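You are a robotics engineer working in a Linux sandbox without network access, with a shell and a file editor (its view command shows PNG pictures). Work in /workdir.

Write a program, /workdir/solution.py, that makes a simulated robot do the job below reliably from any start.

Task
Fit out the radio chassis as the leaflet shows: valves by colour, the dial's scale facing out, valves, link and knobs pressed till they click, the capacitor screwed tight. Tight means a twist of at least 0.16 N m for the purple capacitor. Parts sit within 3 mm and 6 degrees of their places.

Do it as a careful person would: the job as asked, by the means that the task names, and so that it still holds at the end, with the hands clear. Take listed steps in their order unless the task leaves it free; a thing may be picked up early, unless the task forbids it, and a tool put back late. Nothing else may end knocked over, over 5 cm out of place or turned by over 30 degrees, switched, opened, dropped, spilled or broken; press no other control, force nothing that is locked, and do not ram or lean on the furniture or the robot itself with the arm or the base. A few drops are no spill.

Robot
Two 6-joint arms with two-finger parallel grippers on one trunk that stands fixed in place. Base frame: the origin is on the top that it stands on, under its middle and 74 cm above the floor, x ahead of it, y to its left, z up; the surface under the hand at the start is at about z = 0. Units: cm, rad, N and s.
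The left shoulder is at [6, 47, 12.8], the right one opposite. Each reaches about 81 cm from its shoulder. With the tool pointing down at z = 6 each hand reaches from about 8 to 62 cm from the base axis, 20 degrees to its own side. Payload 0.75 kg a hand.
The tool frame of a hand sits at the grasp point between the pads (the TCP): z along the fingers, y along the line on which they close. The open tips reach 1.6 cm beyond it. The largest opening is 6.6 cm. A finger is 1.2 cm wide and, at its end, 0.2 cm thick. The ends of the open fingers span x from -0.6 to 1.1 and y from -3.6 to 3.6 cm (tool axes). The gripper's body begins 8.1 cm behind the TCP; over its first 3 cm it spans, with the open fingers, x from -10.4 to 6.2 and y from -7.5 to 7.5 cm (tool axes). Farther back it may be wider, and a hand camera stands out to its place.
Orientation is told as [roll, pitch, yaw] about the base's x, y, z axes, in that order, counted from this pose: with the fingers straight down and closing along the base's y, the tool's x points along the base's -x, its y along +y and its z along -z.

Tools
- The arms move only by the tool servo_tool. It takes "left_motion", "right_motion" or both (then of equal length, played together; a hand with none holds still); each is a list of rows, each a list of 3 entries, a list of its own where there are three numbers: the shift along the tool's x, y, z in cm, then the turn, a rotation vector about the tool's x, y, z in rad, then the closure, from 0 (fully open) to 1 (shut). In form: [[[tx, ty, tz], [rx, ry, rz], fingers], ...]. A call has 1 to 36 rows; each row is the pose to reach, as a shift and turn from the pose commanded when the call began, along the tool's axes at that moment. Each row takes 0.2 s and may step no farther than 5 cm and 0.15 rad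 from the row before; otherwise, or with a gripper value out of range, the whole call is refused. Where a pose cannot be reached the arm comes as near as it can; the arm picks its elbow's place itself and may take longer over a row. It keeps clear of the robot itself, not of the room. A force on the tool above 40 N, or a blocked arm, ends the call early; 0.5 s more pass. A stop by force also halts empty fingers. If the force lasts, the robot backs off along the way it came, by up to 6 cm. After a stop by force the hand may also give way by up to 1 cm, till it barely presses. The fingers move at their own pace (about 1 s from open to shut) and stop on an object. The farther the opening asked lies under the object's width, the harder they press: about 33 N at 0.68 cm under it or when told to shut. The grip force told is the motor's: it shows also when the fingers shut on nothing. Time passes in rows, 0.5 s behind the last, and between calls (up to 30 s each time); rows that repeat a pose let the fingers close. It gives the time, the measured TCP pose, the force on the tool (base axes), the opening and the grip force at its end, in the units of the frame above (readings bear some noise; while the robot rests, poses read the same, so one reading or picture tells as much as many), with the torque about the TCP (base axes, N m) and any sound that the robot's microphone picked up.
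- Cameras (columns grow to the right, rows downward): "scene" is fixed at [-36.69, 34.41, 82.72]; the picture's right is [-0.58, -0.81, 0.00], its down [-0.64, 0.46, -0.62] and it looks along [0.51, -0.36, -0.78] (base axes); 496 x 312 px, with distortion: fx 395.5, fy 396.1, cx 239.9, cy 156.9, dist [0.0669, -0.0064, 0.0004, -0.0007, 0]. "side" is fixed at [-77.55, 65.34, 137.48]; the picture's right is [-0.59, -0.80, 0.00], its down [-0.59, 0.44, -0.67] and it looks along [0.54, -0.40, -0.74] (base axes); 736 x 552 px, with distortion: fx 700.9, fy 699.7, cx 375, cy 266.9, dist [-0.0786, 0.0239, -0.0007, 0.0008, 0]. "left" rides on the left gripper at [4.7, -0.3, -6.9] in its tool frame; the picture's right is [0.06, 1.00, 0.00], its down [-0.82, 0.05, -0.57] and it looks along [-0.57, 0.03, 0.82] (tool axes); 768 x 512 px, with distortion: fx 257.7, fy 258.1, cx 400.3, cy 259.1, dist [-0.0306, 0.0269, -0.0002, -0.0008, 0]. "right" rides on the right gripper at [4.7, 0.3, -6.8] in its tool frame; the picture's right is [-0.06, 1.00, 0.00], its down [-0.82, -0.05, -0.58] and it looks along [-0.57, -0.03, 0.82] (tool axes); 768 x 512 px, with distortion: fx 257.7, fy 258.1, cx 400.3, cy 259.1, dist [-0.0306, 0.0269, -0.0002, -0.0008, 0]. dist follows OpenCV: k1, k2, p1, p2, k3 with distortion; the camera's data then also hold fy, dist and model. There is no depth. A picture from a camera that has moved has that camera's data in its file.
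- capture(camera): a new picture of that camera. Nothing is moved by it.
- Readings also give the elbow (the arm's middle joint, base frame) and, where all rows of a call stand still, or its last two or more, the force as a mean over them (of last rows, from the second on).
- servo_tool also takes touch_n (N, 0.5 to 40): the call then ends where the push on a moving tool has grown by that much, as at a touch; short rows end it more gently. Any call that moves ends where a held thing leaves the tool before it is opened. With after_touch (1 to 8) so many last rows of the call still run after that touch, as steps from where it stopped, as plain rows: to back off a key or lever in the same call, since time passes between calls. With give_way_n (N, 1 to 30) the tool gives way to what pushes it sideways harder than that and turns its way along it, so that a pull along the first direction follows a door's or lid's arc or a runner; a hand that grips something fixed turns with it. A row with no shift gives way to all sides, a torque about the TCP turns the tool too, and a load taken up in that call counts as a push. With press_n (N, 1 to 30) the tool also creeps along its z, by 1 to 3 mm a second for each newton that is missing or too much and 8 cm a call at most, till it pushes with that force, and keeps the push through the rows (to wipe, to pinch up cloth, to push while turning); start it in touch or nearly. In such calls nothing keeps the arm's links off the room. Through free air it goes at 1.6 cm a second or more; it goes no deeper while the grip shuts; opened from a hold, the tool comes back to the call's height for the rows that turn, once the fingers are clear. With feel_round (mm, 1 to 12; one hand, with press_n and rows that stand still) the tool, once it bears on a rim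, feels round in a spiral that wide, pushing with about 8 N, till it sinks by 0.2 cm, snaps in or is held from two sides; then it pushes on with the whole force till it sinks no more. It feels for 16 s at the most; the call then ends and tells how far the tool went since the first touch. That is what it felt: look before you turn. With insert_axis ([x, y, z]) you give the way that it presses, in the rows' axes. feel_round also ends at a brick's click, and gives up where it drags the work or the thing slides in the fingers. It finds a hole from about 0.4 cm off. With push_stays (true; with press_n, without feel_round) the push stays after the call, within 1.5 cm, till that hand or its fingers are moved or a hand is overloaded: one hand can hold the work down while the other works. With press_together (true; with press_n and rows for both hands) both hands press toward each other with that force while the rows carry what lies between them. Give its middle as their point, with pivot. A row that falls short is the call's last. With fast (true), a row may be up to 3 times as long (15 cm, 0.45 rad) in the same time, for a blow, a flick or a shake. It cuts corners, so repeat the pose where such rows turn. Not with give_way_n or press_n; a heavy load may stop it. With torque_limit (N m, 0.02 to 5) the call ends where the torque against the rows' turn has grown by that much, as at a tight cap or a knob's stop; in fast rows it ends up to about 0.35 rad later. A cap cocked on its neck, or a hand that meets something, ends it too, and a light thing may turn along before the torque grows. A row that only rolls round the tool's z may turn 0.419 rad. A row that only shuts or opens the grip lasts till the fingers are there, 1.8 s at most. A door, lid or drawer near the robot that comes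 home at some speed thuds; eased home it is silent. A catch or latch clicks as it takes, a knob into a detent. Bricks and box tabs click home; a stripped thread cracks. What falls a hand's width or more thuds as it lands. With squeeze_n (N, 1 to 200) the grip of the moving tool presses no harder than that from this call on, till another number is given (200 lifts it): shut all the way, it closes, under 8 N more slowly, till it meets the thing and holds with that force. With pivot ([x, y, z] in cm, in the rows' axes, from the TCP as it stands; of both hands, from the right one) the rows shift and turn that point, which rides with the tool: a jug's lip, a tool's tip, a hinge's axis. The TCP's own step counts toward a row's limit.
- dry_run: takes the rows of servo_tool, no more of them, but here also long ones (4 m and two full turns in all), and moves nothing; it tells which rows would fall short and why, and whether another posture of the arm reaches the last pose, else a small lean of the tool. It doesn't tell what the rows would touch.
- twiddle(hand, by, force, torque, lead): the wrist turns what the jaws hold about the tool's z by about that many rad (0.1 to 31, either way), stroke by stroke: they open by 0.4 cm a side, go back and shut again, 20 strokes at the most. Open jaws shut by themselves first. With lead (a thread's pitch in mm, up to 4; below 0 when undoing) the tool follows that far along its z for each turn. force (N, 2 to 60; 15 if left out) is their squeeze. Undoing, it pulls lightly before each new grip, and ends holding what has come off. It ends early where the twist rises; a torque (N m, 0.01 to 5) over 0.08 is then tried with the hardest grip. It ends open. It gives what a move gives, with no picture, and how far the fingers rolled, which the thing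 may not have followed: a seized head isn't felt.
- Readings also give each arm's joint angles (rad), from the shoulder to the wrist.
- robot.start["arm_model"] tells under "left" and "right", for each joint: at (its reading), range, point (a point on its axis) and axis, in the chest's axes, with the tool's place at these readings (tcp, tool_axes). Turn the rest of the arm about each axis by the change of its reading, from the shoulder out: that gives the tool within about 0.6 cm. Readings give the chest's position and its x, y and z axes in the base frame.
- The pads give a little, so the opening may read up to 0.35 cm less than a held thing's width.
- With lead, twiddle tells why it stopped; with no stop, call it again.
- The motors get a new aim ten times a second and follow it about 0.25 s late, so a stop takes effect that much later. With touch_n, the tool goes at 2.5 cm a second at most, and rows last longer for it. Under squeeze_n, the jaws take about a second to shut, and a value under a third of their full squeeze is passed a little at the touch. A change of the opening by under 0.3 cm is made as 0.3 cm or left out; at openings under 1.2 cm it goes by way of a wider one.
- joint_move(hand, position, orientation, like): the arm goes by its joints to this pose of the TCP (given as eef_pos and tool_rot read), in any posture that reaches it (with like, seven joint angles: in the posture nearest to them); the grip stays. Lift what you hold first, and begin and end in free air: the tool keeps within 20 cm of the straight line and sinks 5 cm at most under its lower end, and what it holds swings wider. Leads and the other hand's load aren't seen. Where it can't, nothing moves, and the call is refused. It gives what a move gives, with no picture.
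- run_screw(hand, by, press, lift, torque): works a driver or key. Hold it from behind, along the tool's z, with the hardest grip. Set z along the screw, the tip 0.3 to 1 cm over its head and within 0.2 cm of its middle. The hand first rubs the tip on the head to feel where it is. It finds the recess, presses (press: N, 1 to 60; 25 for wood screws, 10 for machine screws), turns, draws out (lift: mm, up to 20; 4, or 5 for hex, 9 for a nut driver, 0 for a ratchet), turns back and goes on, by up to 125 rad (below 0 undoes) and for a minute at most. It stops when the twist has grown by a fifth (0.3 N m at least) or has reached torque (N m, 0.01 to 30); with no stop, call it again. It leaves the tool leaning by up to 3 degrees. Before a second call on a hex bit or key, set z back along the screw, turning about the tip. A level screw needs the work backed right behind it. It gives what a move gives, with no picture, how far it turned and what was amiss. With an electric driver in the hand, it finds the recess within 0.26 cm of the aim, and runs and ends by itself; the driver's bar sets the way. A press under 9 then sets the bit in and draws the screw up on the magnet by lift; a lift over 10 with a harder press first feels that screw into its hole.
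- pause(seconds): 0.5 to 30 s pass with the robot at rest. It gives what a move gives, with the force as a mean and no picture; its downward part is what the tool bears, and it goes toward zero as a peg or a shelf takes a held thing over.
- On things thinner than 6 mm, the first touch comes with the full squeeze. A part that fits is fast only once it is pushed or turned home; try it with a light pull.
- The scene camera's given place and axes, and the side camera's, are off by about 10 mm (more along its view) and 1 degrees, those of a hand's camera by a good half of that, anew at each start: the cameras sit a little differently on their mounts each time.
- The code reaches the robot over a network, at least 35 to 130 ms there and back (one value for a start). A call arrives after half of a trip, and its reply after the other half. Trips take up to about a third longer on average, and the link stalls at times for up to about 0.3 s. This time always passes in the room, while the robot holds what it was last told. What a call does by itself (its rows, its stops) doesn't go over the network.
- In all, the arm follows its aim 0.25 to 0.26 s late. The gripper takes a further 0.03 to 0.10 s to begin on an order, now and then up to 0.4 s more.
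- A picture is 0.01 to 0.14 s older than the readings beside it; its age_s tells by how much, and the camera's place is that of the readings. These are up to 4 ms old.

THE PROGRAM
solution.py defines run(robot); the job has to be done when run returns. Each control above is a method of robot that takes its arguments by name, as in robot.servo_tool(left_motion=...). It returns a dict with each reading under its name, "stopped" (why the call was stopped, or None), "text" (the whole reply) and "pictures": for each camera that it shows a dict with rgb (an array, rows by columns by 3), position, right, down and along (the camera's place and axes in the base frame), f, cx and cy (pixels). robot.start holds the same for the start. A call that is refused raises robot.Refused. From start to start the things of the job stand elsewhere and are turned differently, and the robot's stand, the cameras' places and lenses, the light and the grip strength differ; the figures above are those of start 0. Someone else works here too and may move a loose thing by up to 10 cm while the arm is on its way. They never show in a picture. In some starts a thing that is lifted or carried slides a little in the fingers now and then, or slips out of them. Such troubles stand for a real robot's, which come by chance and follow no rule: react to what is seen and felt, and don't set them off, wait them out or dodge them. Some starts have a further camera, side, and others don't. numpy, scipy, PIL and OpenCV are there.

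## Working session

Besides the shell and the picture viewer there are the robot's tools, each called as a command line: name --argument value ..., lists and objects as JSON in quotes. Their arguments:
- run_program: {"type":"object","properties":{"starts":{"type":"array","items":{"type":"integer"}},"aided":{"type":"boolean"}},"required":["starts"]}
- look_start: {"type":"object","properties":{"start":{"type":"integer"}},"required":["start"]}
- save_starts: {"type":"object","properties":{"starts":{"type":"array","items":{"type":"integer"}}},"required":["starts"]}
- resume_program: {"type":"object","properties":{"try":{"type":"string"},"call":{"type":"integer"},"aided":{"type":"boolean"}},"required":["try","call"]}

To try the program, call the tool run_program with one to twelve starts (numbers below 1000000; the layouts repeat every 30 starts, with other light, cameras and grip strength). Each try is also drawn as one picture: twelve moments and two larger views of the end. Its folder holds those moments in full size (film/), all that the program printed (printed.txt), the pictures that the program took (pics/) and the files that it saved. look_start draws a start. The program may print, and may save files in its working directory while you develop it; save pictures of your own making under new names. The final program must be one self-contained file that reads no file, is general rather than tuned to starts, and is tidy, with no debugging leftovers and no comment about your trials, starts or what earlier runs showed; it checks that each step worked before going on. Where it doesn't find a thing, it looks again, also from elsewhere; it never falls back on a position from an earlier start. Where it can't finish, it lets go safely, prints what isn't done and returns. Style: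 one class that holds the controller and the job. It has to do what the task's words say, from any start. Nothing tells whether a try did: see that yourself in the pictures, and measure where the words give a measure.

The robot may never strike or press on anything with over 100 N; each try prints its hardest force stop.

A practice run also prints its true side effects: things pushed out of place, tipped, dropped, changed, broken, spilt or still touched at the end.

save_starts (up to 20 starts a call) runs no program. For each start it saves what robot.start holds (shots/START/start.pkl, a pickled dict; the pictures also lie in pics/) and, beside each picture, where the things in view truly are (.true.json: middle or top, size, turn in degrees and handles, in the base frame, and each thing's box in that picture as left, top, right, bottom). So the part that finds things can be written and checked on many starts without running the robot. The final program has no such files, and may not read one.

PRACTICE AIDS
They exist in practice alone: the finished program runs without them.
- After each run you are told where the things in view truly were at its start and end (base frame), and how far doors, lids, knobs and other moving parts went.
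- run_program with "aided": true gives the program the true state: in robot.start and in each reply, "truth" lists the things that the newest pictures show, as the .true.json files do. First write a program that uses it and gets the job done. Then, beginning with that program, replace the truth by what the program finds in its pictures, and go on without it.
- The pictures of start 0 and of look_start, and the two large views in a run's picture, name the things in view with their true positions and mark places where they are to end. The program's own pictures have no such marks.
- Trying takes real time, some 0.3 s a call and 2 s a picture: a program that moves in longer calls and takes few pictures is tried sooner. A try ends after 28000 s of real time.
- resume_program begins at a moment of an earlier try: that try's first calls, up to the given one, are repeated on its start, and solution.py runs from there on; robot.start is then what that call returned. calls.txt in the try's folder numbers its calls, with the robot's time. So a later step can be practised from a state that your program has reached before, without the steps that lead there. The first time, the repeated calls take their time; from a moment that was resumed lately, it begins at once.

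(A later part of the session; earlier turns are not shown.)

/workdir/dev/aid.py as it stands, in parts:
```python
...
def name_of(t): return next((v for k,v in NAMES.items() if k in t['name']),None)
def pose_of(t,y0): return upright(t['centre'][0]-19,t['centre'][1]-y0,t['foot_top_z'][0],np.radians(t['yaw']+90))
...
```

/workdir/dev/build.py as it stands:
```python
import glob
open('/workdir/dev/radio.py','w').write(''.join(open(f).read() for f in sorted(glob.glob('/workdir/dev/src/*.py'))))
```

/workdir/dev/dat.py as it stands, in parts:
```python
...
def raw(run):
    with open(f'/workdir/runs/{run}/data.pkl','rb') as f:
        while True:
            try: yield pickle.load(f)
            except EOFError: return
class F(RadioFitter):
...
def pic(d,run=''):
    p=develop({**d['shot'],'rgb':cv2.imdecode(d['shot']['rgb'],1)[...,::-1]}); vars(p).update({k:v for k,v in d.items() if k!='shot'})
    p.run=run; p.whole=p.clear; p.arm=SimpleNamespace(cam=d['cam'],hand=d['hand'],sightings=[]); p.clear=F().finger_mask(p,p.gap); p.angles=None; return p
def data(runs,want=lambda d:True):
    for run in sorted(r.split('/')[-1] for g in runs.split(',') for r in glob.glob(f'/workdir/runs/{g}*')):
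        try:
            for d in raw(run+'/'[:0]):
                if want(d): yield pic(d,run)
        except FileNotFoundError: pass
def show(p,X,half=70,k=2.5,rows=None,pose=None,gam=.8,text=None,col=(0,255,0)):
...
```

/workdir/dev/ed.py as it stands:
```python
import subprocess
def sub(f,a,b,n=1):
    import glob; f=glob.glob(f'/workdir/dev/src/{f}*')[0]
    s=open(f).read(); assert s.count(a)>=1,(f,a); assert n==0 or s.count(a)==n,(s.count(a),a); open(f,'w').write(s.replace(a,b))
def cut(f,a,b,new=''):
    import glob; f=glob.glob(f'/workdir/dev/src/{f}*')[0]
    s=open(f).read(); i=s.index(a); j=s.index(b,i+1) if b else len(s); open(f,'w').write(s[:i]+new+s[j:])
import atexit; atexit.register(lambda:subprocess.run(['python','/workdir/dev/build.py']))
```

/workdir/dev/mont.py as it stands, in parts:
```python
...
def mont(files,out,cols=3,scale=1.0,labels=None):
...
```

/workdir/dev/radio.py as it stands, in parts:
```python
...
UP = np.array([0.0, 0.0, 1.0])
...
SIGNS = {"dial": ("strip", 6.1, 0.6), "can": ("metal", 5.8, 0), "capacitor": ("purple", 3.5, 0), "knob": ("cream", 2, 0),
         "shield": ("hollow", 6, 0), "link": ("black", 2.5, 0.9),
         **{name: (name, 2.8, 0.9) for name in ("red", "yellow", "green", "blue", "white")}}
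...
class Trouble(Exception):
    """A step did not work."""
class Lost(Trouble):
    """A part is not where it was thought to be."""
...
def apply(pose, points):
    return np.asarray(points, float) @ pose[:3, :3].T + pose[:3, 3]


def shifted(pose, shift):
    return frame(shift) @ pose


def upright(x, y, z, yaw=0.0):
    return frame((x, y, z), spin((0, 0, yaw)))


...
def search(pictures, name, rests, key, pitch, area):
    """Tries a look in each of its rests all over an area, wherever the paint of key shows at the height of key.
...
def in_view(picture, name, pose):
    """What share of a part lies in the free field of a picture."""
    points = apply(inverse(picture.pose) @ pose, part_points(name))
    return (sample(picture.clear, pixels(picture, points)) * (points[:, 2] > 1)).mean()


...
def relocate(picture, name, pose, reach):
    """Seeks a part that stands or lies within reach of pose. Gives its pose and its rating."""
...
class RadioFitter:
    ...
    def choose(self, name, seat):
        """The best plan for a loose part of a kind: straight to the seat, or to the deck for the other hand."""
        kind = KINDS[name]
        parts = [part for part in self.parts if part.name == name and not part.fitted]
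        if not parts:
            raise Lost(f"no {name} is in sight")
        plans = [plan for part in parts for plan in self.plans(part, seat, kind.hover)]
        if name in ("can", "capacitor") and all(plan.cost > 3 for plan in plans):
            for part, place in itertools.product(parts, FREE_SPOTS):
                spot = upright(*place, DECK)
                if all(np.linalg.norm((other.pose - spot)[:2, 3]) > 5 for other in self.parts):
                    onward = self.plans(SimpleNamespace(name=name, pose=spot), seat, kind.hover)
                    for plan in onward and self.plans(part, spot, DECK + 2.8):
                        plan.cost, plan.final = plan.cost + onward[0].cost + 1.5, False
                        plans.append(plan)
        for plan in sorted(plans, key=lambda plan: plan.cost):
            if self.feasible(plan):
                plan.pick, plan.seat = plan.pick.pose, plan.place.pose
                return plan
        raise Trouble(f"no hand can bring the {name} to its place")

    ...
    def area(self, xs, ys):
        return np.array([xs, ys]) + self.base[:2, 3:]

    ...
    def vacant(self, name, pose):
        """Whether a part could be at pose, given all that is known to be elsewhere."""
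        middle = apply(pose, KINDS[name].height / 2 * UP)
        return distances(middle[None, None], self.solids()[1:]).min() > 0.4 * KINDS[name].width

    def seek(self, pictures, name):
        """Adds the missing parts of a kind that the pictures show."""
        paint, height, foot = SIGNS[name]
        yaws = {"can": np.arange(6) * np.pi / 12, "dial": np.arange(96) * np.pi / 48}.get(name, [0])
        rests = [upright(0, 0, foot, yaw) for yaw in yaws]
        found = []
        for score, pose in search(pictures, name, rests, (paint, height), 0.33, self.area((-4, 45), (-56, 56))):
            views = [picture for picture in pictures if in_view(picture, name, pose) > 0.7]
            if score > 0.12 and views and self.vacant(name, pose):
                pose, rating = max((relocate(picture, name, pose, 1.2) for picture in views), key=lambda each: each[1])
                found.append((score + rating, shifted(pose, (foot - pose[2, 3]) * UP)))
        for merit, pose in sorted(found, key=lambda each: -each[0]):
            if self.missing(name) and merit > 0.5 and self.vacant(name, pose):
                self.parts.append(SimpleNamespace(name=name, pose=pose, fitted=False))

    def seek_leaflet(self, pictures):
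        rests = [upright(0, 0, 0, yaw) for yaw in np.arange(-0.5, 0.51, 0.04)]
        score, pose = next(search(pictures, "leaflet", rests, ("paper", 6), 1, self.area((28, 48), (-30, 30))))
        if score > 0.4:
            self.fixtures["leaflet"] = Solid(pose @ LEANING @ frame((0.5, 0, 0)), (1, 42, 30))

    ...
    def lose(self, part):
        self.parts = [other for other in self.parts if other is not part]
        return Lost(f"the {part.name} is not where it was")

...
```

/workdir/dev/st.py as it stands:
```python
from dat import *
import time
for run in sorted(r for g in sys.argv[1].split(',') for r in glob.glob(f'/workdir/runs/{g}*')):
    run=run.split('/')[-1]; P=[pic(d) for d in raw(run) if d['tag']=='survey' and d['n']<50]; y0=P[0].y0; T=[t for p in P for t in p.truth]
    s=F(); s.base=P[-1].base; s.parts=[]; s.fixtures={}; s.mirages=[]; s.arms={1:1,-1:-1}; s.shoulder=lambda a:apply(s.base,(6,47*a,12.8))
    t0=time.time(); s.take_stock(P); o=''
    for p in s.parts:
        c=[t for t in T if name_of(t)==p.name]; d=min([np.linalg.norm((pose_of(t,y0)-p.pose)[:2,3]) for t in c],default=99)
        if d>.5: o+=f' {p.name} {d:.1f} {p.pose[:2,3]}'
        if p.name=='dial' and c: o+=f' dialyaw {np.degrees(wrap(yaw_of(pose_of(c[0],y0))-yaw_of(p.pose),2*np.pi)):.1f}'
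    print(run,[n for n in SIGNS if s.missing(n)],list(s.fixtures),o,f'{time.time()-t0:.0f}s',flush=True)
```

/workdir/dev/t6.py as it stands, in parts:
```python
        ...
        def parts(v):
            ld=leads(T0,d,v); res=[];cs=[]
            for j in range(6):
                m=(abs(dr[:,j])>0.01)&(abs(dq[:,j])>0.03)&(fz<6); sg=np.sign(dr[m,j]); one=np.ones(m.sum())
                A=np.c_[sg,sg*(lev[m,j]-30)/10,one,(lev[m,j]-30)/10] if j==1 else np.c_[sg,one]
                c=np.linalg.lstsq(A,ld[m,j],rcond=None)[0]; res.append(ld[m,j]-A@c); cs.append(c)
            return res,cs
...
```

```bash
cd /workdir/dev; grep -h "found white\|STOCK" ../runs/016_start41/say.txt | head; cat > sk.py <<'E'
"""candidate merits in stock-taking"""
from dat import *
import multiprocessing as mp
def one(run):
    P=[pic(d) for d in raw(run) if d['tag']=='survey' and d['n']<50]; y0=P[0].y0; T=[t for p in P for t in p.truth]; out=[]
    s=F(); s.base=P[-1].base; s.parts=[]; s.fixtures={}; s.arms={1:1,-1:-1}; s.shoulder=lambda a:apply(s.base,(6,47*a,12.8)); s.seek_leaflet(P)
    for name in SIGNS:
        paint, height, foot = SIGNS[name]
        yaws = {"can": np.arange(6) * np.pi / 12, "dial": np.arange(96) * np.pi / 48}.get(name, [0]); good=[];bad=[]
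        for score, pose in search(P, name, [upright(0, 0, foot, yaw) for yaw in yaws], (paint, height), 0.33, s.area((-4, 45), (-56, 56))):
            views = [p for p in P if in_view(p, name, pose) > 0.7]
            if score > 0.1 and views and s.vacant(name, pose):
                rs=[relocate(p, name, pose, 1.2) for p in views]; q,r=max(rs,key=lambda e:e[1])
                d=min([np.linalg.norm((pose_of(t,y0)-q)[:2,3]) for t in T if name_of(t)==name],default=99)
                (good if d<1.3 else bad).append((round(float(score),2),round(float(r),2),round(float(np.median([e[1] for e in rs])),2),len(views),q))
        out.append((name,good,bad))
        for g in good: s.parts.append(SimpleNamespace(name=name,pose=shifted(g[4],(foot-g[4][2,3])*UP)))
    return run,out
if __name__=='__main__':
    runs=sorted(r.split('/')[-1] for g in sys.argv[1].split(',') for r in glob.glob(f'/workdir/runs/{g}*'))
    with mp.Pool(2) as pool:
        for run,out in pool.imap(one,runs):
            for name,good,bad in out:
                g=min([x[0]+x[1] for x in good],default=0); b=max(bad,key=lambda x:x[0]+x[1],default=(0,0,0,0,np.eye(4)))
                if g-b[0]-b[1]<.25 or g<.65: print(run,name,[x[:4] for x in good],'| bad',b[:4],b[4][:2,3])
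E
OMP_NUM_THREADS=1 python sk.py 016
```

```text
   found white [ 19.99 -11.81   0.9 ] true-est [-13.39  46.61   0.  ] tilt 0
STOCK missing [] ['leaflet', 'block'] cpu 28.5
016_start30 dial [(0.59, 0.51, 0.42, 4), (0.41, 0.51, 0.39, 4), (0.35, 0.51, 0.42, 3)] | bad (0.27, 0.39, 0.31, 4) [ -1.95 -30.57]
016_start35 dial [(0.54, 0.55, 0.42, 4), (0.43, 0.55, 0.43, 4), (0.36, 0.55, 0.42, 4)] | bad (0.34, 0.45, 0.36, 4) [ -1.15 -28.49]
016_start35 white [(0.49, 0.46, 0.46, 3)] | bad (0.6, 0.1, 0.1, 1) [16.28 10.25]
016_start36 dial [(0.56, 0.51, 0.46, 4), (0.4, 0.51, 0.42, 4), (0.38, 0.51, 0.42, 4)] | bad (0.27, 0.4, 0.34, 4) [ -1.72 -29.29]
016_start36 white [(0.42, 0.41, 0.39, 4)] | bad (0.54, 0.13, 0.1, 2) [20.57 19.02]
016_start39 yellow [(0.48, 0.32, 0.29, 2)] | bad (0.18, 0.53, 0.34, 2) [  1.24 -40.32]
016_start39 white [(0.47, 0.45, 0.4, 4)] | bad (0.33, 0.5, 0.35, 2) [  1.29 -40.32]
016_start41 capacitor [(0.66, 0.59, 0.57, 3), (0.13, 0.59, 0.57, 3)] | bad (0.25, 0.34, 0.33, 3) [ 7.56 28.72]
016_start41 white [(0.51, 0.45, 0.42, 4)] | bad (0.88, 0.14, 0.14, 1) [ 19.99 -11.81]
016_start44 dial [(0.56, 0.49, 0.47, 4), (0.38, 0.48, 0.45, 3), (0.32, 0.53, 0.35, 4)] | bad (0.41, 0.56, 0.47, 4) [ -1.76 -29.51]
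016_start44 capacitor [(0.68, 0.61, 0.58, 4), (0.13, 0.56, 0.44, 4)] | bad (0.22, 0.23, 0.21, 2) [11.3  24.05]
016_start44 white [(0.43, 0.44, 0.43, 3)] | bad (0.57, 0.21, 0.2, 2) [ 20.89 -14.55]
016_start45 dial [(0.53, 0.47, 0.33, 3), (0.35, 0.48, 0.31, 3), (0.34, 0.49, 0.32, 4)] | bad (0.24, 0.34, 0.26, 4) [ -1.7  -30.39]
016_start47 white [(0.46, 0.42, 0.41, 4)] | bad (0.55, 0.17, 0.15, 2) [22.67 11.43]
```

```bash
cd /workdir/dev; grep -h "found knob" ../runs/016_start39/say.txt; python - <<'E'
from dat import *
out=[]
for p in data('016_start39',lambda d:d['tag']=='survey' and d['n']<50 and d['hand']=='right'):
    out.append(show(p,[1.24,-40.3,2],80,2.5)); print([(t['name'],t['centre']) for t in p.truth if 'knob' in t['name']])
mont(out,'/tmp/m.png',4)
E
```

```text
   found knob [  1.12 -40.23   0.  ] true-est [ 0.18 -0.07  0.  ] tilt 0
   found knob [-13.73 -17.87   0.  ] true-est [-0.07  0.07  0.  ] tilt 0
   found knob [-12.35 -26.19   0.  ] true-est [-0.05  0.09  0.  ] tilt 0
[('radio knob', [5.2, -17.8, 1.0]), ('radio knob', [6.6, -26.1, 1.0]), ('radio knob', [20.3, -40.3, 1.0])]
[('radio knob', [5.2, -17.8, 1.0]), ('radio knob', [6.6, -26.1, 1.0]), ('radio knob', [20.3, -40.3, 1.0])]
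[('radio knob', [5.2, -17.8, 1.0]), ('radio knob', [6.6, -26.1, 1.0]), ('radio knob', [20.3, -40.3, 1.0])]
[('radio knob', [5.2, -17.8, 1.0]), ('radio knob', [6.6, -26.1, 1.0]), ('radio knob', [20.3, -40.3, 1.0])]
```

View /tmp/m.png

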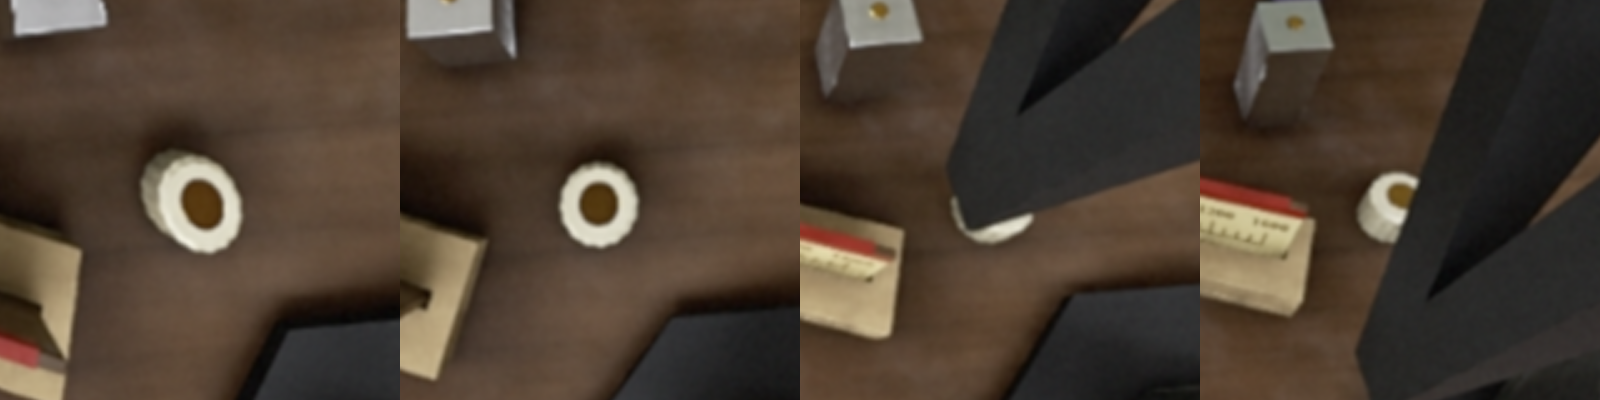

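```bash
cd /workdir/dev; python - <<'E'
from ed import *
sub('8find','''                found.append((score + rating, shifted(pose, (foot - pose[2, 3]) * UP)))''','''                if rating > 0.24:
                    found.append((min(score, 0.55) + rating, shifted(pose, (foot - pose[2, 3]) * UP)))''')
sub('6plan','''        raise Trouble(f"no hand can bring the {name} to its place")''','''        for part in parts:
            self.lose(part)
        raise Lost(f"no hand can bring the {name} to its place")''')
E
sed -i 's/; s.mirages=\[\]//' st.py; python -c "import sys; sys.path.insert(0,'..'); import solution"; cat ../solution.py
```

```text
import sys; sys.path.insert(0,'/workdir/dev')
from aid import *
def run(robot): Log(robot).work()
```

run_program --starts '[62,45,41,19,33,53,59,50,51,55]' --aided true

```text
start 62: the program ran to its end; ended at 827 s after 572 calls; force stops 0; side effects: none; picture: runs/018_start62/film.png
truly, at the start (base frame, cm): copper valve shield middle [10.2, 20.5, 3.3], turned -109.0 degrees; square coil can middle [29.5, -20.3, 2.9], turned -70.0 degrees; square coil can middle [25.7, -28.1, 2.9], turned -83.0 degrees; tuning dial plate middle [19.1, -27.0, 3.4], turned -90.0 degrees; red radio valve middle [21.4, 33.3, 4.8], turned -99.0 degrees; yellow radio valve middle [28.5, 38.5, 5.4], turned -99.0 degrees; green radio valve middle [22.4, 39.4, 4.5], turned -99.0 degrees; blue radio valve middle [26.7, 26.2, 5.2], turned -99.0 degrees; white radio valve middle [27.6, 32.4, 5.8], turned -99.0 degrees; voltage link middle [20.5, 27.2, 2.5], turned -99.0 degrees; purple capacitor middle [24.0, -37.5, 3.0], turned -94.0 degrees; radio knob middle [2.2, -23.8, 1.0], turned -113.0 degrees; radio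 knob middle [11.1, -30.0, 1.0], turned -55.0 degrees; radio knob middle [11.6, -23.9, 1.0], turned -94.0 degrees; radio chassis middle [19.0, 0.0, 4.6], turned -90.0 degrees; radio leaflet middle [48.8, -5.8, 13.3], turned -104.0 degrees
truly, at the end (base frame, cm): copper valve shield middle [19.4, -0.1, 7.7], turned -155.0 degrees; square coil can middle [25.8, 6.5, 7.1], turned -90.0 degrees; square coil can middle [25.8, 13.0, 7.1], turned 0.0 degrees; tuning dial plate middle [12.4, 7.9, 7.0], turned -90.0 degrees; red radio valve middle [19.4, 12.4, 8.5], turned -159.0 degrees; yellow radio valve middle [19.4, 6.2, 9.0], turned -173.0 degrees; green radio valve middle [19.4, 0.0, 8.2], turned -130.0 degrees; blue radio valve middle [19.4, -6.2, 8.8], turned -128.0 degrees; white radio valve middle [19.4, -12.4, 9.5], turned -113.0 degrees; voltage link middle [25.8, -5.4, 6.1], turned 158.0 degrees; purple capacitor middle [25.8, 0.4, 7.4], turned -49.0 degrees; radio knob middle [12.8, -8.2, 5.7], turned 8.0 degrees; radio knob middle [12.8, -3.0, 5.7], turned 109.0 degrees; radio knob middle [12.8, -13.4, 5.7], turned -124.0 degrees; valve block middle [24.5, 32.8, 1.0], turned -99.0 degrees; dial block middle [19.1, -27.0, 1.0], turned -90.0 degrees
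The chassis is fitted out.

start 45: the program ran to its end; ended at 973 s after 657 calls; force stops 0; side effects: none; picture: runs/018_start45/film.png
truly, at the start (base frame, cm): copper valve shield middle [2.6, 19.2, 3.3], turned -98.0 degrees; square coil can middle [29.3, -21.0, 2.9], turned -82.0 degrees; square coil can middle [27.0, -26.6, 2.9], turned -63.0 degrees; tuning dial plate middle [18.6, -21.3, 3.4], turned -108.0 degrees; red radio valve middle [21.0, 33.8, 4.8], turned -84.0 degrees; yellow radio valve middle [26.6, 40.6, 5.4], turned -84.0 degrees; green radio valve middle [20.4, 40.0, 4.5], turned -84.0 degrees; blue radio valve middle [27.8, 28.2, 5.2], turned -84.0 degrees; white radio valve middle [27.2, 34.4, 5.8], turned -84.0 degrees; voltage link middle [21.6, 27.6, 2.5], turned -84.0 degrees; purple capacitor middle [27.3, -38.6, 3.0], turned -106.0 degrees; radio knob middle [-0.5, -8.6, 1.0], turned -80.0 degrees; radio knob middle [9.7, -17.8, 1.0], turned -125.0 degrees; radio knob middle [-0.8, -32.1, 1.0], turned -84.0 degrees; valve block middle [24.1, 34.1, 1.0], turned -84.0 degrees; radio loudspeaker middle [53.0, 53.0, 3.4], turned -75.0 degrees
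truly, at the end (base frame, cm): copper valve shield middle [19.4, 5.0, 7.7], turned -128.0 degrees; square coil can middle [25.7, 18.1, 7.1], turned -90.0 degrees; square coil can middle [25.7, 11.7, 7.1], turned 0.0 degrees; tuning dial plate middle [12.3, 13.0, 7.0], turned -90.0 degrees; red radio valve middle [19.4, 17.5, 8.5], turned -159.0 degrees; yellow radio valve middle [19.4, 11.2, 9.0], turned -84.0 degrees; green radio valve middle [19.4, 5.0, 8.2], turned -132.0 degrees; blue radio valve middle [19.4, -1.1, 8.9], turned -114.0 degrees; white radio valve middle [19.4, -7.3, 9.5], turned -102.0 degrees; voltage link middle [25.8, -0.4, 6.1], turned 160.0 degrees; purple capacitor middle [25.8, 5.4, 7.4], turned -31.0 degrees; radio knob middle [12.8, -8.4, 5.7], turned -79.0 degrees; radio knob middle [12.8, -3.2, 5.7], turned -109.0 degrees; radio knob middle [12.8, 2.0, 5.7], turned 37.0 degrees; valve block middle [24.1, 34.1, 1.0], turned -84.0 degrees; dial block middle [18.5, -21.3, 1.0], turned -108.0 degrees
The chassis is fitted out.

start 41: the program ran to its end; ended at 874 s after 611 calls; force stops 0; side effects: none; picture: runs/018_start41/film.png
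truly, at the start (base frame, cm): copper valve shield middle [12.4, 29.2, 3.3], turned -56.0 degrees; square coil can middle [27.8, -24.9, 2.9], turned -105.0 degrees; square coil can middle [26.8, -37.0, 2.9], turned -111.0 degrees; tuning dial plate middle [17.3, -29.0, 3.4], turned -105.0 degrees; red radio valve middle [19.4, 34.7, 4.8], turned -89.0 degrees; yellow radio valve middle [25.6, 41.0, 5.4], turned -89.0 degrees; green radio valve middle [19.4, 40.9, 4.5], turned -89.0 degrees; blue radio valve middle [25.7, 28.6, 5.2], turned -89.0 degrees; white radio valve middle [25.6, 34.8, 5.8], turned -89.0 degrees; voltage link middle [19.5, 28.5, 2.5], turned -89.0 degrees; purple capacitor middle [37.8, -29.2, 3.0], turned -108.0 degrees; radio knob middle [10.0, -24.0, 1.0], turned -98.0 degrees; radio knob middle [4.4, -25.4, 1.0], turned -118.0 degrees; radio knob middle [-0.8, -35.5, 1.0], turned -76.0 degrees; valve block middle [22.5, 34.7, 1.0], turned -89.0 degrees; dial block middle [17.3, -29.0, 1.0], turned -105.0 degrees
truly, at the end (base frame, cm): copper valve shield middle [19.4, 0.0, 7.7], turned -101.0 degrees; square coil can middle [25.8, 13.0, 7.1], turned -90.0 degrees; square coil can middle [25.8, 6.5, 7.1], turned 90.0 degrees; tuning dial plate middle [12.4, 7.9, 7.0], turned -90.0 degrees; red radio valve middle [19.4, 12.4, 8.5], turned -165.0 degrees; yellow radio valve middle [19.4, 6.2, 9.1], turned -14.0 degrees; green radio valve middle [19.4, 0.0, 8.2], turned -119.0 degrees; blue radio valve middle [19.4, -6.2, 8.8], turned -120.0 degrees; white radio valve middle [19.4, -12.4, 9.4], turned -119.0 degrees; voltage link middle [25.8, -5.4, 6.1], turned 151.0 degrees; purple capacitor middle [25.8, 0.4, 7.4], turned -75.0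 degrees; radio knob middle [12.8, -3.0, 5.7], turned 82.0 degrees; radio knob middle [12.8, -8.2, 5.7], turned 2.0 degrees; radio knob middle [12.8, -13.4, 5.7], turned 29.0 degrees; valve block middle [22.5, 34.7, 1.0], turned -89.0 degrees; dial block middle [17.3, -29.0, 1.0], turned -105.0 degrees
The chassis is fitted out.

start 19: the program ran to its end; ended at 892 s after 669 calls; force stops 0; side effects: none; picture: runs/018_start19/film.png
truly, at the start (base frame, cm): copper valve shield middle [2.7, 21.7, 3.3], turned -57.0 degrees; square coil can middle [27.9, -22.6, 2.9], turned -84.0 degrees; square coil can middle [30.1, -29.5, 2.9], turned -101.0 degrees; tuning dial plate middle [19.1, -30.1, 3.4], turned -109.0 degrees; red radio valve middle [23.7, 29.7, 4.8], turned -86.0 degrees; yellow radio valve middle [29.5, 36.3, 5.4], turned -86.0 degrees; green radio valve middle [23.3, 35.9, 4.5], turned -86.0 degrees; blue radio valve middle [30.3, 23.9, 5.2], turned -86.0 degrees; white radio valve middle [29.9, 30.1, 5.8], turned -86.0 degrees; voltage link middle [24.1, 23.6, 2.5], turned -86.0 degrees; purple capacitor middle [20.1, -42.8, 3.0], turned -76.0 degrees; radio knob middle [2.1, -20.7, 1.0], turned -97.0 degrees; radio knob middle [1.3, -31.3, 1.0], turned -91.0 degrees; radio knob middle [11.0, -34.3, 1.0], turned -59.0 degrees; radio chassis middle [19.0, 0.0, 4.6], turned -90.0 degrees; radio leaflet middle [45.8, -8.7, 13.3], turned -94.0 degrees
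truly, at the end (base frame, cm): copper valve shield middle [19.4, 0.0, 7.7], turned -75.0 degrees; square coil can middle [25.7, 13.0, 7.1], turned 0.0 degrees; square coil can middle [25.8, 6.6, 7.1], turned 0.0 degrees; tuning dial plate middle [12.4, 7.9, 7.0], turned -89.0 degrees; red radio valve middle [19.4, 12.4, 8.5], turned -162.0 degrees; yellow radio valve middle [19.4, 6.2, 9.1], turned -28.0 degrees; green radio valve middle [19.4, 0.0, 8.1], turned -117.0 degrees; blue radio valve middle [19.4, -6.2, 8.8], turned -102.0 degrees; white radio valve middle [19.4, -12.4, 9.4], turned 18.0 degrees; voltage link middle [25.8, -5.4, 6.1], turned 154.0 degrees; purple capacitor middle [25.8, 0.4, 7.4], turned 3.0 degrees; radio knob middle [12.8, -3.0, 5.7], turned -81.0 degrees; radio knob middle [12.8, -8.2, 5.7], turned 14.0 degrees; radio knob middle [12.8, -13.4, 5.7], turned 121.0 degrees; dial block middle [19.1, -30.1, 1.0], turned -109.0 degrees; valve block middle [26.8, 29.9, 1.0], turned -86.0 degrees
The chassis is fitted out.

start 33: the program ran to its end; ended at 1844 s after 1618 calls; force stops 17, the hardest at 48 N; side effects: none; picture: runs/018_start33/film.png
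truly, at the start (base frame, cm): copper valve shield middle [4.9, 31.6, 3.3], turned -80.0 degrees; square coil can middle [27.4, -10.4, 2.9], turned -67.0 degrees; square coil can middle [26.1, -18.3, 2.9], turned -101.0 degrees; tuning dial plate middle [16.1, -22.6, 3.4], turned -103.0 degrees; red radio valve middle [25.0, 44.7, 4.8], turned -111.0 degrees; yellow radio valve middle [33.0, 48.3, 5.4], turned -111.0 degrees; green radio valve middle [27.2, 50.5, 4.5], turned -111.0 degrees; blue radio valve middle [28.5, 36.7, 5.2], turned -111.0 degrees; white radio valve middle [30.7, 42.5, 5.8], turned -111.0 degrees; voltage link middle [22.7, 39.0, 2.5], turned -111.0 degrees; purple capacitor middle [37.4, -26.7, 3.0], turned -61.0 degrees; radio knob middle [7.6, -14.4, 1.0], turned -102.0 degrees; radio knob middle [15.9, -11.1, 1.0], turned -80.0 degrees; radio knob middle [8.8, -27.7, 1.0], turned -104.0 degrees; valve block middle [27.8, 43.6, 1.0], turned -111.0 degrees; radio loudspeaker middle [53.0, 58.0, 3.4], turned -75.0 degrees
truly, at the end (base frame, cm): copper valve shield middle [15.9, 11.7, 7.8], turned -165.0 degrees; square coil can middle [21.3, 18.9, 7.1], turned -83.0 degrees; square coil can middle [20.5, 25.2, 7.1], turned -83.0 degrees; tuning dial plate middle [10.2, 19.4, 6.0], turned -83.0 degrees; red radio valve middle [14.3, 23.9, 8.5], turned 165.0 degrees; yellow radio valve middle [15.0, 17.8, 9.2], turned -164.0 degrees; green radio valve middle [16.0, 11.9, 8.4], turned 134.0 degrees; blue radio valve middle [16.7, 5.2, 9.4], turned -160.0 degrees; white radio valve middle [17.2, -0.7, 9.6], turned -165.0 degrees; voltage link middle [22.7, 7.0, 6.1], turned 166.0 degrees; purple capacitor middle [22.0, 12.8, 7.4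], turned 36.0 degrees; radio knob middle [7.5, -14.2, 1.0], turned -111.0 degrees; radio knob middle [15.7, -11.0, 1.0], turned -91.0 degrees; radio knob middle [8.8, -27.7, 1.0], turned -104.0 degrees; valve block middle [27.8, 43.6, 1.0], turned -111.0 degrees; dial block middle [16.0, -22.6, 1.0], turned -104.0 degrees
Stopped: the knob does not go in. Not fitted: knob, knob, knob.

start 53: the program ran to its end; ended at 980 s after 749 calls; force stops 0; side effects: none; picture: runs/018_start53/film.png
truly, at the start (base frame, cm): copper valve shield middle [3.0, 30.9, 3.3], turned -107.0 degrees; square coil can middle [27.8, -11.3, 2.9], turned -82.0 degrees; square coil can middle [29.8, -20.3, 2.9], turned -112.0 degrees; tuning dial plate middle [20.4, -17.5, 3.4], turned -84.0 degrees; red radio valve middle [19.3, 41.4, 4.8], turned -103.0 degrees; yellow radio valve middle [26.7, 46.0, 5.4], turned -103.0 degrees; green radio valve middle [20.7, 47.4, 4.5], turned -103.0 degrees; blue radio valve middle [24.0, 33.9, 5.2], turned -103.0 degrees; white radio valve middle [25.3, 40.0, 5.8], turned -103.0 degrees; voltage link middle [17.9, 35.3, 2.5], turned -103.0 degrees; purple capacitor middle [15.6, -30.3, 3.0], turned -81.0 degrees; radio knob middle [11.4, -10.4, 1.0], turned -108.0 degrees; radio knob middle [2.1, -19.2, 1.0], turned -73.0 degrees; radio knob middle [21.7, -32.2, 1.0], turned -118.0 degrees; valve block middle [22.3, 40.7, 1.0], turned -103.0 degrees; radio loudspeaker middle [53.0, 58.0, 3.4], turned -75.0 degrees
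truly, at the end (base frame, cm): copper valve shield middle [19.4, 10.0, 7.7], turned -122.0 degrees; square coil can middle [25.8, 16.6, 7.1], turned -90.0 degrees; square coil can middle [25.8, 23.0, 7.1], turned -90.0 degrees; tuning dial plate middle [12.3, 18.0, 7.0], turned -90.0 degrees; red radio valve middle [19.4, 22.4, 8.4], turned 153.0 degrees; yellow radio valve middle [19.4, 16.2, 9.1], turned -13.0 degrees; green radio valve middle [19.4, 10.0, 8.2], turned 137.0 degrees; blue radio valve middle [19.4, 3.8, 8.8], turned -154.0 degrees; white radio valve middle [19.4, -2.4, 9.5], turned -74.0 degrees; voltage link middle [25.8, 4.6, 6.1], turned 153.0 degrees; purple capacitor middle [25.8, 10.4, 7.4], turned -49.0 degrees; radio knob middle [12.8, 1.8, 5.7], turned -137.0 degrees; radio knob middle [12.8, -3.4, 5.7], turned -133.0 degrees; radio knob middle [12.8, 7.0, 5.7], turned -100.0 degrees; valve block middle [22.3, 40.7, 1.0], turned -103.0 degrees; dial block middle [20.2, -17.6, 1.0], turned -83.0 degrees
The chassis is fitted out.

start 59: the program ran to its end; ended at 387 s after 294 calls; force stops 0; side effects: none; picture: runs/018_start59/film.png
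truly, at the start (base frame, cm): copper valve shield middle [0.6, 30.9, 3.3], turned -123.0 degrees; square coil can middle [24.9, -20.8, 2.9], turned -72.0 degrees; square coil can middle [35.1, -27.4, 2.9], turned -72.0 degrees; tuning dial plate middle [17.4, -23.6, 3.4], turned -105.0 degrees; red radio valve middle [18.5, 34.7, 4.8], turned -96.0 degrees; yellow radio valve middle [25.3, 40.2, 5.4], turned -96.0 degrees; green radio valve middle [19.2, 40.9, 4.5], turned -96.0 degrees; blue radio valve middle [24.0, 27.9, 5.2], turned -96.0 degrees; white radio valve middle [24.7, 34.1, 5.8], turned -96.0 degrees; voltage link middle [17.8, 28.5, 2.5], turned -96.0 degrees; purple capacitor middle [16.4, -38.5, 3.0], turned -110.0 degrees; radio knob middle [2.0, -18.1, 1.0], turned -96.0 degrees; radio knob middle [3.4, -23.2, 1.0], turned -66.0 degrees; radio knob middle [9.9, -19.8, 1.0], turned -62.0 degrees; valve block middle [21.6, 34.4, 1.0], turned -96.0 degrees; radio loudspeaker middle [53.0, 53.0, 3.4], turned -75.0 degrees
truly, at the end (base frame, cm): copper valve shield middle [0.6, 30.9, 3.3], turned -123.0 degrees; square coil can middle [25.8, 11.6, 7.1], turned -89.0 degrees; square coil can middle [25.8, 18.0, 7.1], turned 0.0 degrees; tuning dial plate middle [17.4, -23.6, 3.4], turned -105.0 degrees; red radio valve middle [18.5, 34.7, 4.8], turned -96.0 degrees; yellow radio valve middle [25.3, 40.2, 5.4], turned -96.0 degrees; green radio valve middle [19.2, 40.9, 4.5], turned -96.0 degrees; blue radio valve middle [24.0, 27.9, 5.2], turned -96.0 degrees; white radio valve middle [24.7, 34.1, 5.8], turned -96.0 degrees; voltage link middle [17.8, 28.5, 2.5], turned -96.0 degrees; purple capacitor middle [16.4, -38.5, 3.0], turned -110.0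 degrees; radio knob middle [2.0, -18.1, 1.0], turned -96.0 degrees; radio knob middle [3.4, -23.2, 1.0], turned -66.0 degrees; radio knob middle [9.9, -19.8, 1.0], turned -62.0 degrees; valve block middle [21.6, 34.4, 1.0], turned -96.0 degrees; dial block middle [17.4, -23.6, 1.0], turned -105.0 degrees
Stopped: no hand can bring the capacitor to its place. Not fitted: capacitor, link, yellow, green, red, white, blue, shield, dial, knob, knob, knob.

start 50: the program ran to its end; ended at 942 s after 687 calls; force stops 0; side effects: none; picture: runs/018_start50/film.png
truly, at the start (base frame, cm): copper valve shield middle [4.5, 24.9, 3.3], turned -65.0 degrees; square coil can middle [26.8, -24.8, 2.9], turned -54.0 degrees; square coil can middle [26.6, -30.9, 2.9], turned -84.0 degrees; tuning dial plate middle [17.9, -32.8, 3.4], turned -69.0 degrees; red radio valve middle [20.2, 32.9, 4.8], turned -104.0 degrees; yellow radio valve middle [27.6, 37.4, 5.4], turned -104.0 degrees; green radio valve middle [21.6, 38.9, 4.5], turned -104.0 degrees; blue radio valve middle [24.7, 25.4, 5.2], turned -104.0 degrees; white radio valve middle [26.2, 31.4, 5.8], turned -104.0 degrees; voltage link middle [18.7, 26.8, 2.5], turned -104.0 degrees; purple capacitor middle [29.2, -43.3, 3.0], turned -128.0 degrees; radio knob middle [4.7, -23.4, 1.0], turned -114.0 degrees; radio knob middle [0.9, -17.9, 1.0], turned -77.0 degrees; radio knob middle [3.6, -28.9, 1.0], turned -60.0 degrees; radio loudspeaker middle [53.0, 48.0, 3.4], turned -75.0 degrees; valve block middle [23.2, 32.1, 1.0], turned -104.0 degrees
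truly, at the end (base frame, cm): copper valve shield middle [19.4, 0.0, 7.7], turned -96.0 degrees; square coil can middle [25.8, 6.6, 7.1], turned 0.0 degrees; square coil can middle [25.8, 12.9, 7.1], turned -90.0 degrees; tuning dial plate middle [16.3, -33.5, 2.2], turned -61.0 degrees; red radio valve middle [19.4, 12.4, 8.5], turned -167.0 degrees; yellow radio valve middle [19.4, 6.2, 9.1], turned -28.0 degrees; green radio valve middle [19.4, 0.0, 8.1], turned -135.0 degrees; blue radio valve middle [19.4, -6.2, 8.8], turned -134.0 degrees; white radio valve middle [19.4, -12.4, 9.5], turned -119.0 degrees; voltage link middle [25.8, -5.4, 6.1], turned 165.0 degrees; purple capacitor middle [25.8, 0.4, 7.4], turned -69.0 degrees; radio knob middle [4.7, -23.4, 1.0], turned -114.0 degrees; radio knob middle [0.9, -17.9, 1.0], turned -77.0 degrees; radio knob middle [3.6, -28.9, 1.0], turned -60.0 degrees; valve block middle [23.2, 32.1, 1.0], turned -104.0 degrees; dial block middle [17.8, -32.8, 1.0], turned -70.0 degrees
Stopped: the dial is not where it was. Not fitted: dial, knob, knob, knob.

start 51: the program ran to its end; ended at 960 s after 724 calls; force stops 0; side effects: none; picture: runs/018_start51/film.png
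truly, at the start (base frame, cm): copper valve shield middle [4.9, 24.6, 3.3], turned -62.0 degrees; square coil can middle [32.6, -27.3, 2.9], turned -69.0 degrees; square coil can middle [40.6, -31.2, 2.9], turned -68.0 degrees; tuning dial plate middle [16.7, -28.1, 3.4], turned -66.0 degrees; red radio valve middle [19.2, 35.9, 4.8], turned -106.0 degrees; yellow radio valve middle [26.9, 40.2, 5.4], turned -106.0 degrees; green radio valve middle [20.9, 41.8, 4.5], turned -106.0 degrees; blue radio valve middle [23.5, 28.2, 5.2], turned -106.0 degrees; white radio valve middle [25.2, 34.2, 5.8], turned -106.0 degrees; voltage link middle [17.6, 29.9, 2.5], turned -106.0 degrees; purple capacitor middle [23.9, -40.9, 3.0], turned -87.0 degrees; radio knob middle [0.2, -11.8, 1.0], turned -116.0 degrees; radio knob middle [8.2, -20.0, 1.0], turned -83.0 degrees; radio knob middle [7.9, -34.0, 1.0], turned -86.0 degrees; valve block middle [22.2, 35.0, 1.0], turned -106.0 degrees; radio leaflet middle [44.2, 12.7, 13.3], turned -86.0 degrees
truly, at the end (base frame, cm): copper valve shield middle [19.4, 0.0, 7.7], turned -93.0 degrees; square coil can middle [25.8, 6.6, 7.1], turned 0.0 degrees; square coil can middle [25.8, 13.0, 7.1], turned 0.0 degrees; tuning dial plate middle [12.4, 7.9, 7.0], turned -90.0 degrees; red radio valve middle [19.4, 12.4, 8.5], turned -167.0 degrees; yellow radio valve middle [19.4, 6.2, 9.0], turned -166.0 degrees; green radio valve middle [19.4, 0.0, 8.2], turned 134.0 degrees; blue radio valve middle [19.4, -6.2, 8.9], turned -137.0 degrees; white radio valve middle [19.4, -12.4, 9.5], turned -106.0 degrees; voltage link middle [25.8, -5.4, 6.1], turned 146.0 degrees; purple capacitor middle [25.8, 0.4, 7.4], turned -42.0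 degrees; radio knob middle [12.8, -13.4, 5.7], turned -86.0 degrees; radio knob middle [12.8, -3.0, 5.7], turned 71.0 degrees; radio knob middle [12.8, -8.2, 5.7], turned 65.0 degrees; valve block middle [22.2, 35.0, 1.0], turned -106.0 degrees; dial block middle [16.6, -28.2, 1.0], turned -66.0 degrees
The chassis is fitted out.

start 55: the program ran to its end; ended at 866 s after 605 calls; force stops 0; side effects: none; picture: runs/018_start55/film.png
truly, at the start (base frame, cm): copper valve shield middle [7.3, 27.9, 3.3], turned -76.0 degrees; square coil can middle [27.5, -26.6, 2.9], turned -90.0 degrees; square coil can middle [38.0, -30.9, 2.9], turned -54.0 degrees; tuning dial plate middle [17.1, -31.5, 3.4], turned -75.0 degrees; red radio valve middle [16.3, 31.2, 4.8], turned -91.0 degrees; yellow radio valve middle [22.6, 37.4, 5.4], turned -91.0 degrees; green radio valve middle [16.4, 37.4, 4.5], turned -91.0 degrees; blue radio valve middle [22.4, 25.0, 5.2], turned -91.0 degrees; white radio valve middle [22.5, 31.2, 5.8], turned -91.0 degrees; voltage link middle [16.2, 25.0, 2.5], turned -91.0 degrees; purple capacitor middle [25.6, -40.2, 3.0], turned -63.0 degrees; radio knob middle [3.4, -18.9, 1.0], turned -99.0 degrees; radio knob middle [-0.8, -28.7, 1.0], turned -125.0 degrees; radio knob middle [6.0, -34.9, 1.0], turned -108.0 degrees; dial block middle [17.1, -31.5, 1.0], turned -75.0 degrees; radio loudspeaker middle [53.0, 48.0, 3.4], turned -75.0 degrees
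truly, at the end (base frame, cm): copper valve shield middle [19.4, 0.0, 7.7], turned -105.0 degrees; square coil can middle [25.8, 13.0, 7.1], turned 0.0 degrees; square coil can middle [25.8, 6.6, 7.1], turned 0.0 degrees; tuning dial plate middle [12.4, 7.9, 7.0], turned -90.0 degrees; red radio valve middle [19.4, 12.4, 8.4], turned -167.0 degrees; yellow radio valve middle [19.4, 6.2, 9.0], turned -165.0 degrees; green radio valve middle [19.4, 0.0, 8.2], turned -150.0 degrees; blue radio valve middle [19.4, -6.1, 8.9], turned -105.0 degrees; white radio valve middle [19.4, -12.4, 9.4], turned -105.0 degrees; voltage link middle [25.8, -5.4, 6.1], turned 149.0 degrees; purple capacitor middle [25.8, 0.4, 7.4], turned -3.0 degrees; radio knob middle [12.8, -8.2, 5.7], turned -9.0 degrees; radio knob middle [12.8, -3.0, 5.7], turned 11.0 degrees; radio knob middle [12.8, -13.4, 5.7], turned 42.0 degrees; valve block middle [19.4, 31.2, 1.0], turned -91.0 degrees; dial block middle [17.2, -31.4, 1.0], turned -75.0 degrees
The chassis is fitted out.
```

```bash
cd /workdir; echo == 33; grep -n "STEP\|PLAN\|STOP\|TROUBLE\|LOOK" runs/018_start33/say.txt | cut -c1-170 | head -50; echo == 59; awk '/STEP 2/{f=1} f' runs/018_start59/say.txt | cut -c1-170 | head -12; echo == 50;  awk '/STEP 10 dial/{f=1} f' runs/018_start50/say.txt | cut -c1-190 | head -30
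```

```text
== 33
16:STEP 0 can call 42
17:PLAN can relay right lean -0.00 yaw 82/90 cost 2.3 from [  6.88 -28.48   0.  ] call 45 t 121 cpu 1.9/37
28:PLAN can left lean -0.00 yaw -90/-90 cost 0.7 from [-3.3 -9.3  4.2] call 74 t 161 cpu 0.3/38
41:STEP 1 can call 104
42:PLAN can relay right lean -0.00 yaw 116/90 cost 2.4 from [  8.75 -20.16   0.  ] call 107 t 205 cpu 0.8/40
54:PLAN can left lean -0.00 yaw -90/-90 cost 0.7 from [-3.3 -9.3  4.2] call 139 t 248 cpu 0.2/41
67:STEP 2 capacitor call 164
68:PLAN capacitor relay right lean -0.00 yaw 0/75 cost 1.6 from [ 18.22 -36.81   0.  ] call 167 t 288 cpu 0.6/43
79:PLAN capacitor left lean -0.00 yaw -75/-60 cost 0.0 from [-3.3 -9.3  4.2] call 196 t 327 cpu 0.2/44
90:   STOP 252 stopped in row 17 (left hand): the torque grew by the amount asked; the commanded pose is now the measured one
94:STEP 3 link call 276
95:PLAN link left lean 0.28 yaw 15/-75 cost 3.6 from [ 3.62 29.18  0.9 ] call 278 t 467 cpu 0.4/45
115:STEP 4 yellow call 314
116:PLAN yellow left lean -0.00 yaw 30/-30 cost 0.3 from [13.85 38.53  0.9 ] call 316 t 509 cpu 0.7/47
132:STEP 5 green call 339
133:PLAN green left lean -0.00 yaw 30/-90 cost 0.2 from [ 8.09 40.78  0.9 ] call 341 t 543 cpu 0.5/48
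151:STEP 6 red call 372
152:PLAN red left lean -0.00 yaw 0/-90 cost 0.1 from [ 5.88 34.98  0.9 ] call 374 t 584 cpu 0.5/50
169:STEP 7 white call 404
170:PLAN white left lean 0.15 yaw 30/-30 cost 1.1 from [11.63 32.75  0.9 ] call 406 t 624 cpu 0.6/51
187:STEP 8 blue call 437
188:PLAN blue left lean -0.00 yaw -15/-75 cost 0.0 from [ 9.42 26.76  0.9 ] call 439 t 665 cpu 0.5/53
205:STEP 9 shield call 470
206:PLAN shield left lean -0.00 yaw -90/-120 cost 0.7 from [-14.27  21.51   0.  ] call 472 t 705 cpu 0.6/54
219:STEP 10 dial call 499
220:PLAN dial right lean 0.55 yaw 77/90 cost 3.8 from [ -2.9  -32.64   0.6 ] call 502 t 748 cpu 0.2/55
280:   STOP 644 stopped in row 1 (right hand): the arm was blocked; the commanded pose is now the measured one
283:   STOP 649 stopped in row 3 (right hand): the arm was blocked; the commanded pose is now the measured one
286:TROUBLE 660 Trouble('the dial does not go in') gap 0.27
288:LOOK dial 1 Trouble('the dial does not go in')
289:PLAN dial right lean 0.55 yaw 77/90 cost 3.8 from [ -3.33 -33.29   0.89] call 669 t 902 cpu 0.1/63
304:STEP 11 knob call 709
305:PLAN knob right lean 0.20 yaw 90/60 cost 2.6 from [-11.4  -24.35   0.  ] call 711 t 946 cpu 1.8/67
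345:   STOP 771 stopped in row 2 (right hand): the force on the tool passed its limit at 44 N (the readings are from after the stop); the commanded pose is now the me
359:   STOP 789 stopped in row 2 (right hand): the force on the tool passed its limit at 40 N (the readings are from after the stop); the commanded pose is now the me
386:   STOP 826 stopped in row 2 (right hand): the force on the tool passed its limit at 40 N (the readings are from after the stop); the commanded pose is now the me
403:TROUBLE 844 Trouble('the knob does not go in') gap 2.75
405:LOOK knob 1 Trouble('the knob does not go in')
406:PLAN knob right lean -0.15 yaw 90/-120 cost 3.0 from [-11.6  -24.29   0.04] call 854 t 1089 cpu 1.9/71
433:   STOP 904 stopped in row 2 (right hand): the force on the tool passed its limit at 40 N (the readings are from after the stop); the commanded pose is now the me
447:   STOP 924 stopped in row 2 (right hand): the force on the tool passed its limit at 42 N (the readings are from after the stop); the commanded pose is now the me
507:TROUBLE 1012 Trouble('the knob does not go in') gap 2.75
509:LOOK knob 2 Trouble('the knob does not go in')
510:PLAN knob right lean 0.40 yaw 75/30 cost 3.9 from [ -3.15 -21.21   0.  ] call 1023 t 1264 cpu 1.8/76
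524:   STOP 1053 stopped in row 2 (right hand): the force on the tool passed its limit at 45 N (the readings are from after the stop); the commanded pose is now the me
538:   STOP 1070 stopped in row 2 (right hand): the force on the tool passed its limit at 44 N (the readings are from after the stop); the commanded pose is now the me
552:   STOP 1090 stopped in row 2 (right hand): the force on the tool passed its limit at 44 N (the readings are from after the stop); the commanded pose is now the me
565:   STOP 1104 stopped in row 2 (right hand): the force on the tool passed its limit at 42 N (the readings are from after the stop); the commanded pose is now the me
581:   STOP 1126 stopped in row 2 (right hand): the force on the tool passed its limit at 42 N (the readings are from after the stop); the commanded pose is now the me
595:   STOP 1142 stopped in row 2 (right hand): the force on the tool passed its limit at 44 N (the readings are from after the stop); the commanded pose is now the me
== 59
STEP 2 capacitor call 184
LOOK capacitor 1 Lost('no hand can bring the capacitor to its place')
   found capacitor [ -2.63 -43.6    0.  ] true-est [0.03 0.1  0.  ] tilt 0
STOCK missing [] ['leaflet', 'block'] cpu 0.2
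LOOK capacitor 2 Lost('no hand can bring the capacitor to its place')
   found capacitor [ -2.92 -43.75   0.  ] true-est [0.32 0.25 0.  ] tilt 0
STOCK missing [] ['leaflet', 'block'] cpu 0.1
LOOK capacitor 3 Lost('no hand can bring the capacitor to its place')
   found capacitor [ -2.77 -43.63   0.  ] true-est [0.17 0.13 0.  ] tilt 0
STOCK missing [] ['leaflet', 'block'] cpu 0.2
LOOK capacitor 4 Lost('no hand can bring the capacitor to its place')
   found capacitor [ -2.69 -43.75   0.  ] true-est [0.09 0.25 0.  ] tilt 0
== 50
STEP 10 dial call 448
PLAN dial right lean 0.20 yaw 111/90 cost 0.9 from [ -1.27 -32.65   0.6 ] call 451 t 649 cpu 0.2/50
   look 454 1.2 0.46 shift [ 0.12 -0.08  0.06] true-est [ 0.05 -0.07 -0.06] dyaw 0.2 tilt 0
   look 458 0.45 0.37 shift [-0.06 -0.    0.07] true-est [ 0.11 -0.07 -0.14] dyaw 0.2 tilt 0
   held 464 free 0.31 shift [ 0.07 -0.03  0.05] lean [ 0.  -0.   0.1] true-est [ 0.04  0.02 -0.27] dyaw -0.4 tilt 1 gap 0.29
   refer 47 0.73 shift [-0.21 -0.03 -0.02] rot [ 0.15  0.16 -0.34]
   held 466 over 0.30 shift [-0.04  0.07 -0.22] lean [ 0.  -0.   0.1] true-est [ 0.15 -0.18  0.07] dyaw 0.1 tilt 1 gap 0.29
   refer 43 0.70 shift [-0.01  0.01 -0.02] rot [ 0.06  0.01 -0.11]
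   held 471 over 0.28 shift [ 0.   -0.    0.05] lean [0.  0.  0.1] true-est [ 0.2  -0.21  0.18] dyaw 1.1 tilt 1 gap 0.29
      sink False to 6.9 off [0.18 0.37] z 7.62
      slot False [0.18 0.67 3.42] ([12.8, 7.9, 10.4], [7.0, 13.7], 6)
   refer 43 0.72 shift [ 0.02  0.   -0.06] rot [-0.04 -0.02  0.01]
   held 479 over 0.31 shift [0.   0.23 0.07] lean [0.  0.2 0. ] true-est [ 0.13 -0.63 -0.28] dyaw 0.2 tilt 4 gap 0.29
   refer 39 0.66 shift [ 0.01  0.02 -0.02] rot [-0.02 -0.02  0.05]
   held 484 over 0.31 shift [-0.01 -0.05  0.03] lean [0.  0.3 0.1] true-est [ 0.23 -0.53 -0.35] dyaw 0.9 tilt 5 gap 0.29
      sink False to 6.9 off [0.12 0.15] z 7.35
      slot False [0.12 0.45 3.15] ([12.7, 7.4, 10.1], [7.0, 13.2], 3)
   refer 44 0.75 shift [-0.02 -0.01  0.01] rot [ 0.03  0.02 -0.05]
   held 494 over 0.29 shift [ 0.03 -0.92  0.11] lean [-0.   8.3  0. ] true-est [ 0.21  0.37 -0.6 ] dyaw 0.2 tilt 6 gap 0.29
   refer 33 0.59 shift [-0.02 -0.04  0.06] rot [ 0.13  0.07 -0.01]
   held 497 over 0.31 shift [-0.01 -0.02 -0.01] lean [0.  8.2 0.3] true-est [ 0.19  0.02 -0.17] dyaw 0.3 tilt 1 gap 0.29
      sink False to 6.9 off [0.11 0.36] z 7.81
      slot False [0.11 0.66 3.61] ([13.0, 8.2, 10.4], [7.0, 13.8], 6)
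   refer 35 0.65 shift [-0.02 -0.02  0.  ] rot [0.11 0.1  0.02]
   held 509 over 0.31 shift [-0.    0.37  0.06] lean [0.  8.3 0.1] true-est [ 0.28 -0.4  -0.53] dyaw 1.0 tilt 4 gap 0.29
   refer 41 0.68 shift [ 0.07 -0.04  0.03] rot [0.   0.   0.17]
   held 512 over 0.32 shift [-0.01 -0.   -0.02] lean [0.  8.3 0.1] true-est [ 0.16 -0.41 -0.62] dyaw 0.8 tilt 4 gap 0.29
      sink False to 6.9 off [0.08 0.11] z 7.38
      slot False [0.08 0.41 3.18] ([12.5, 7.7, 9.8], [6.7, 12.9], 4)
   refer 40 0.70 shift [-0.05 -0.04  0.02] rot [ 0.14  0.06 -0.14]
```

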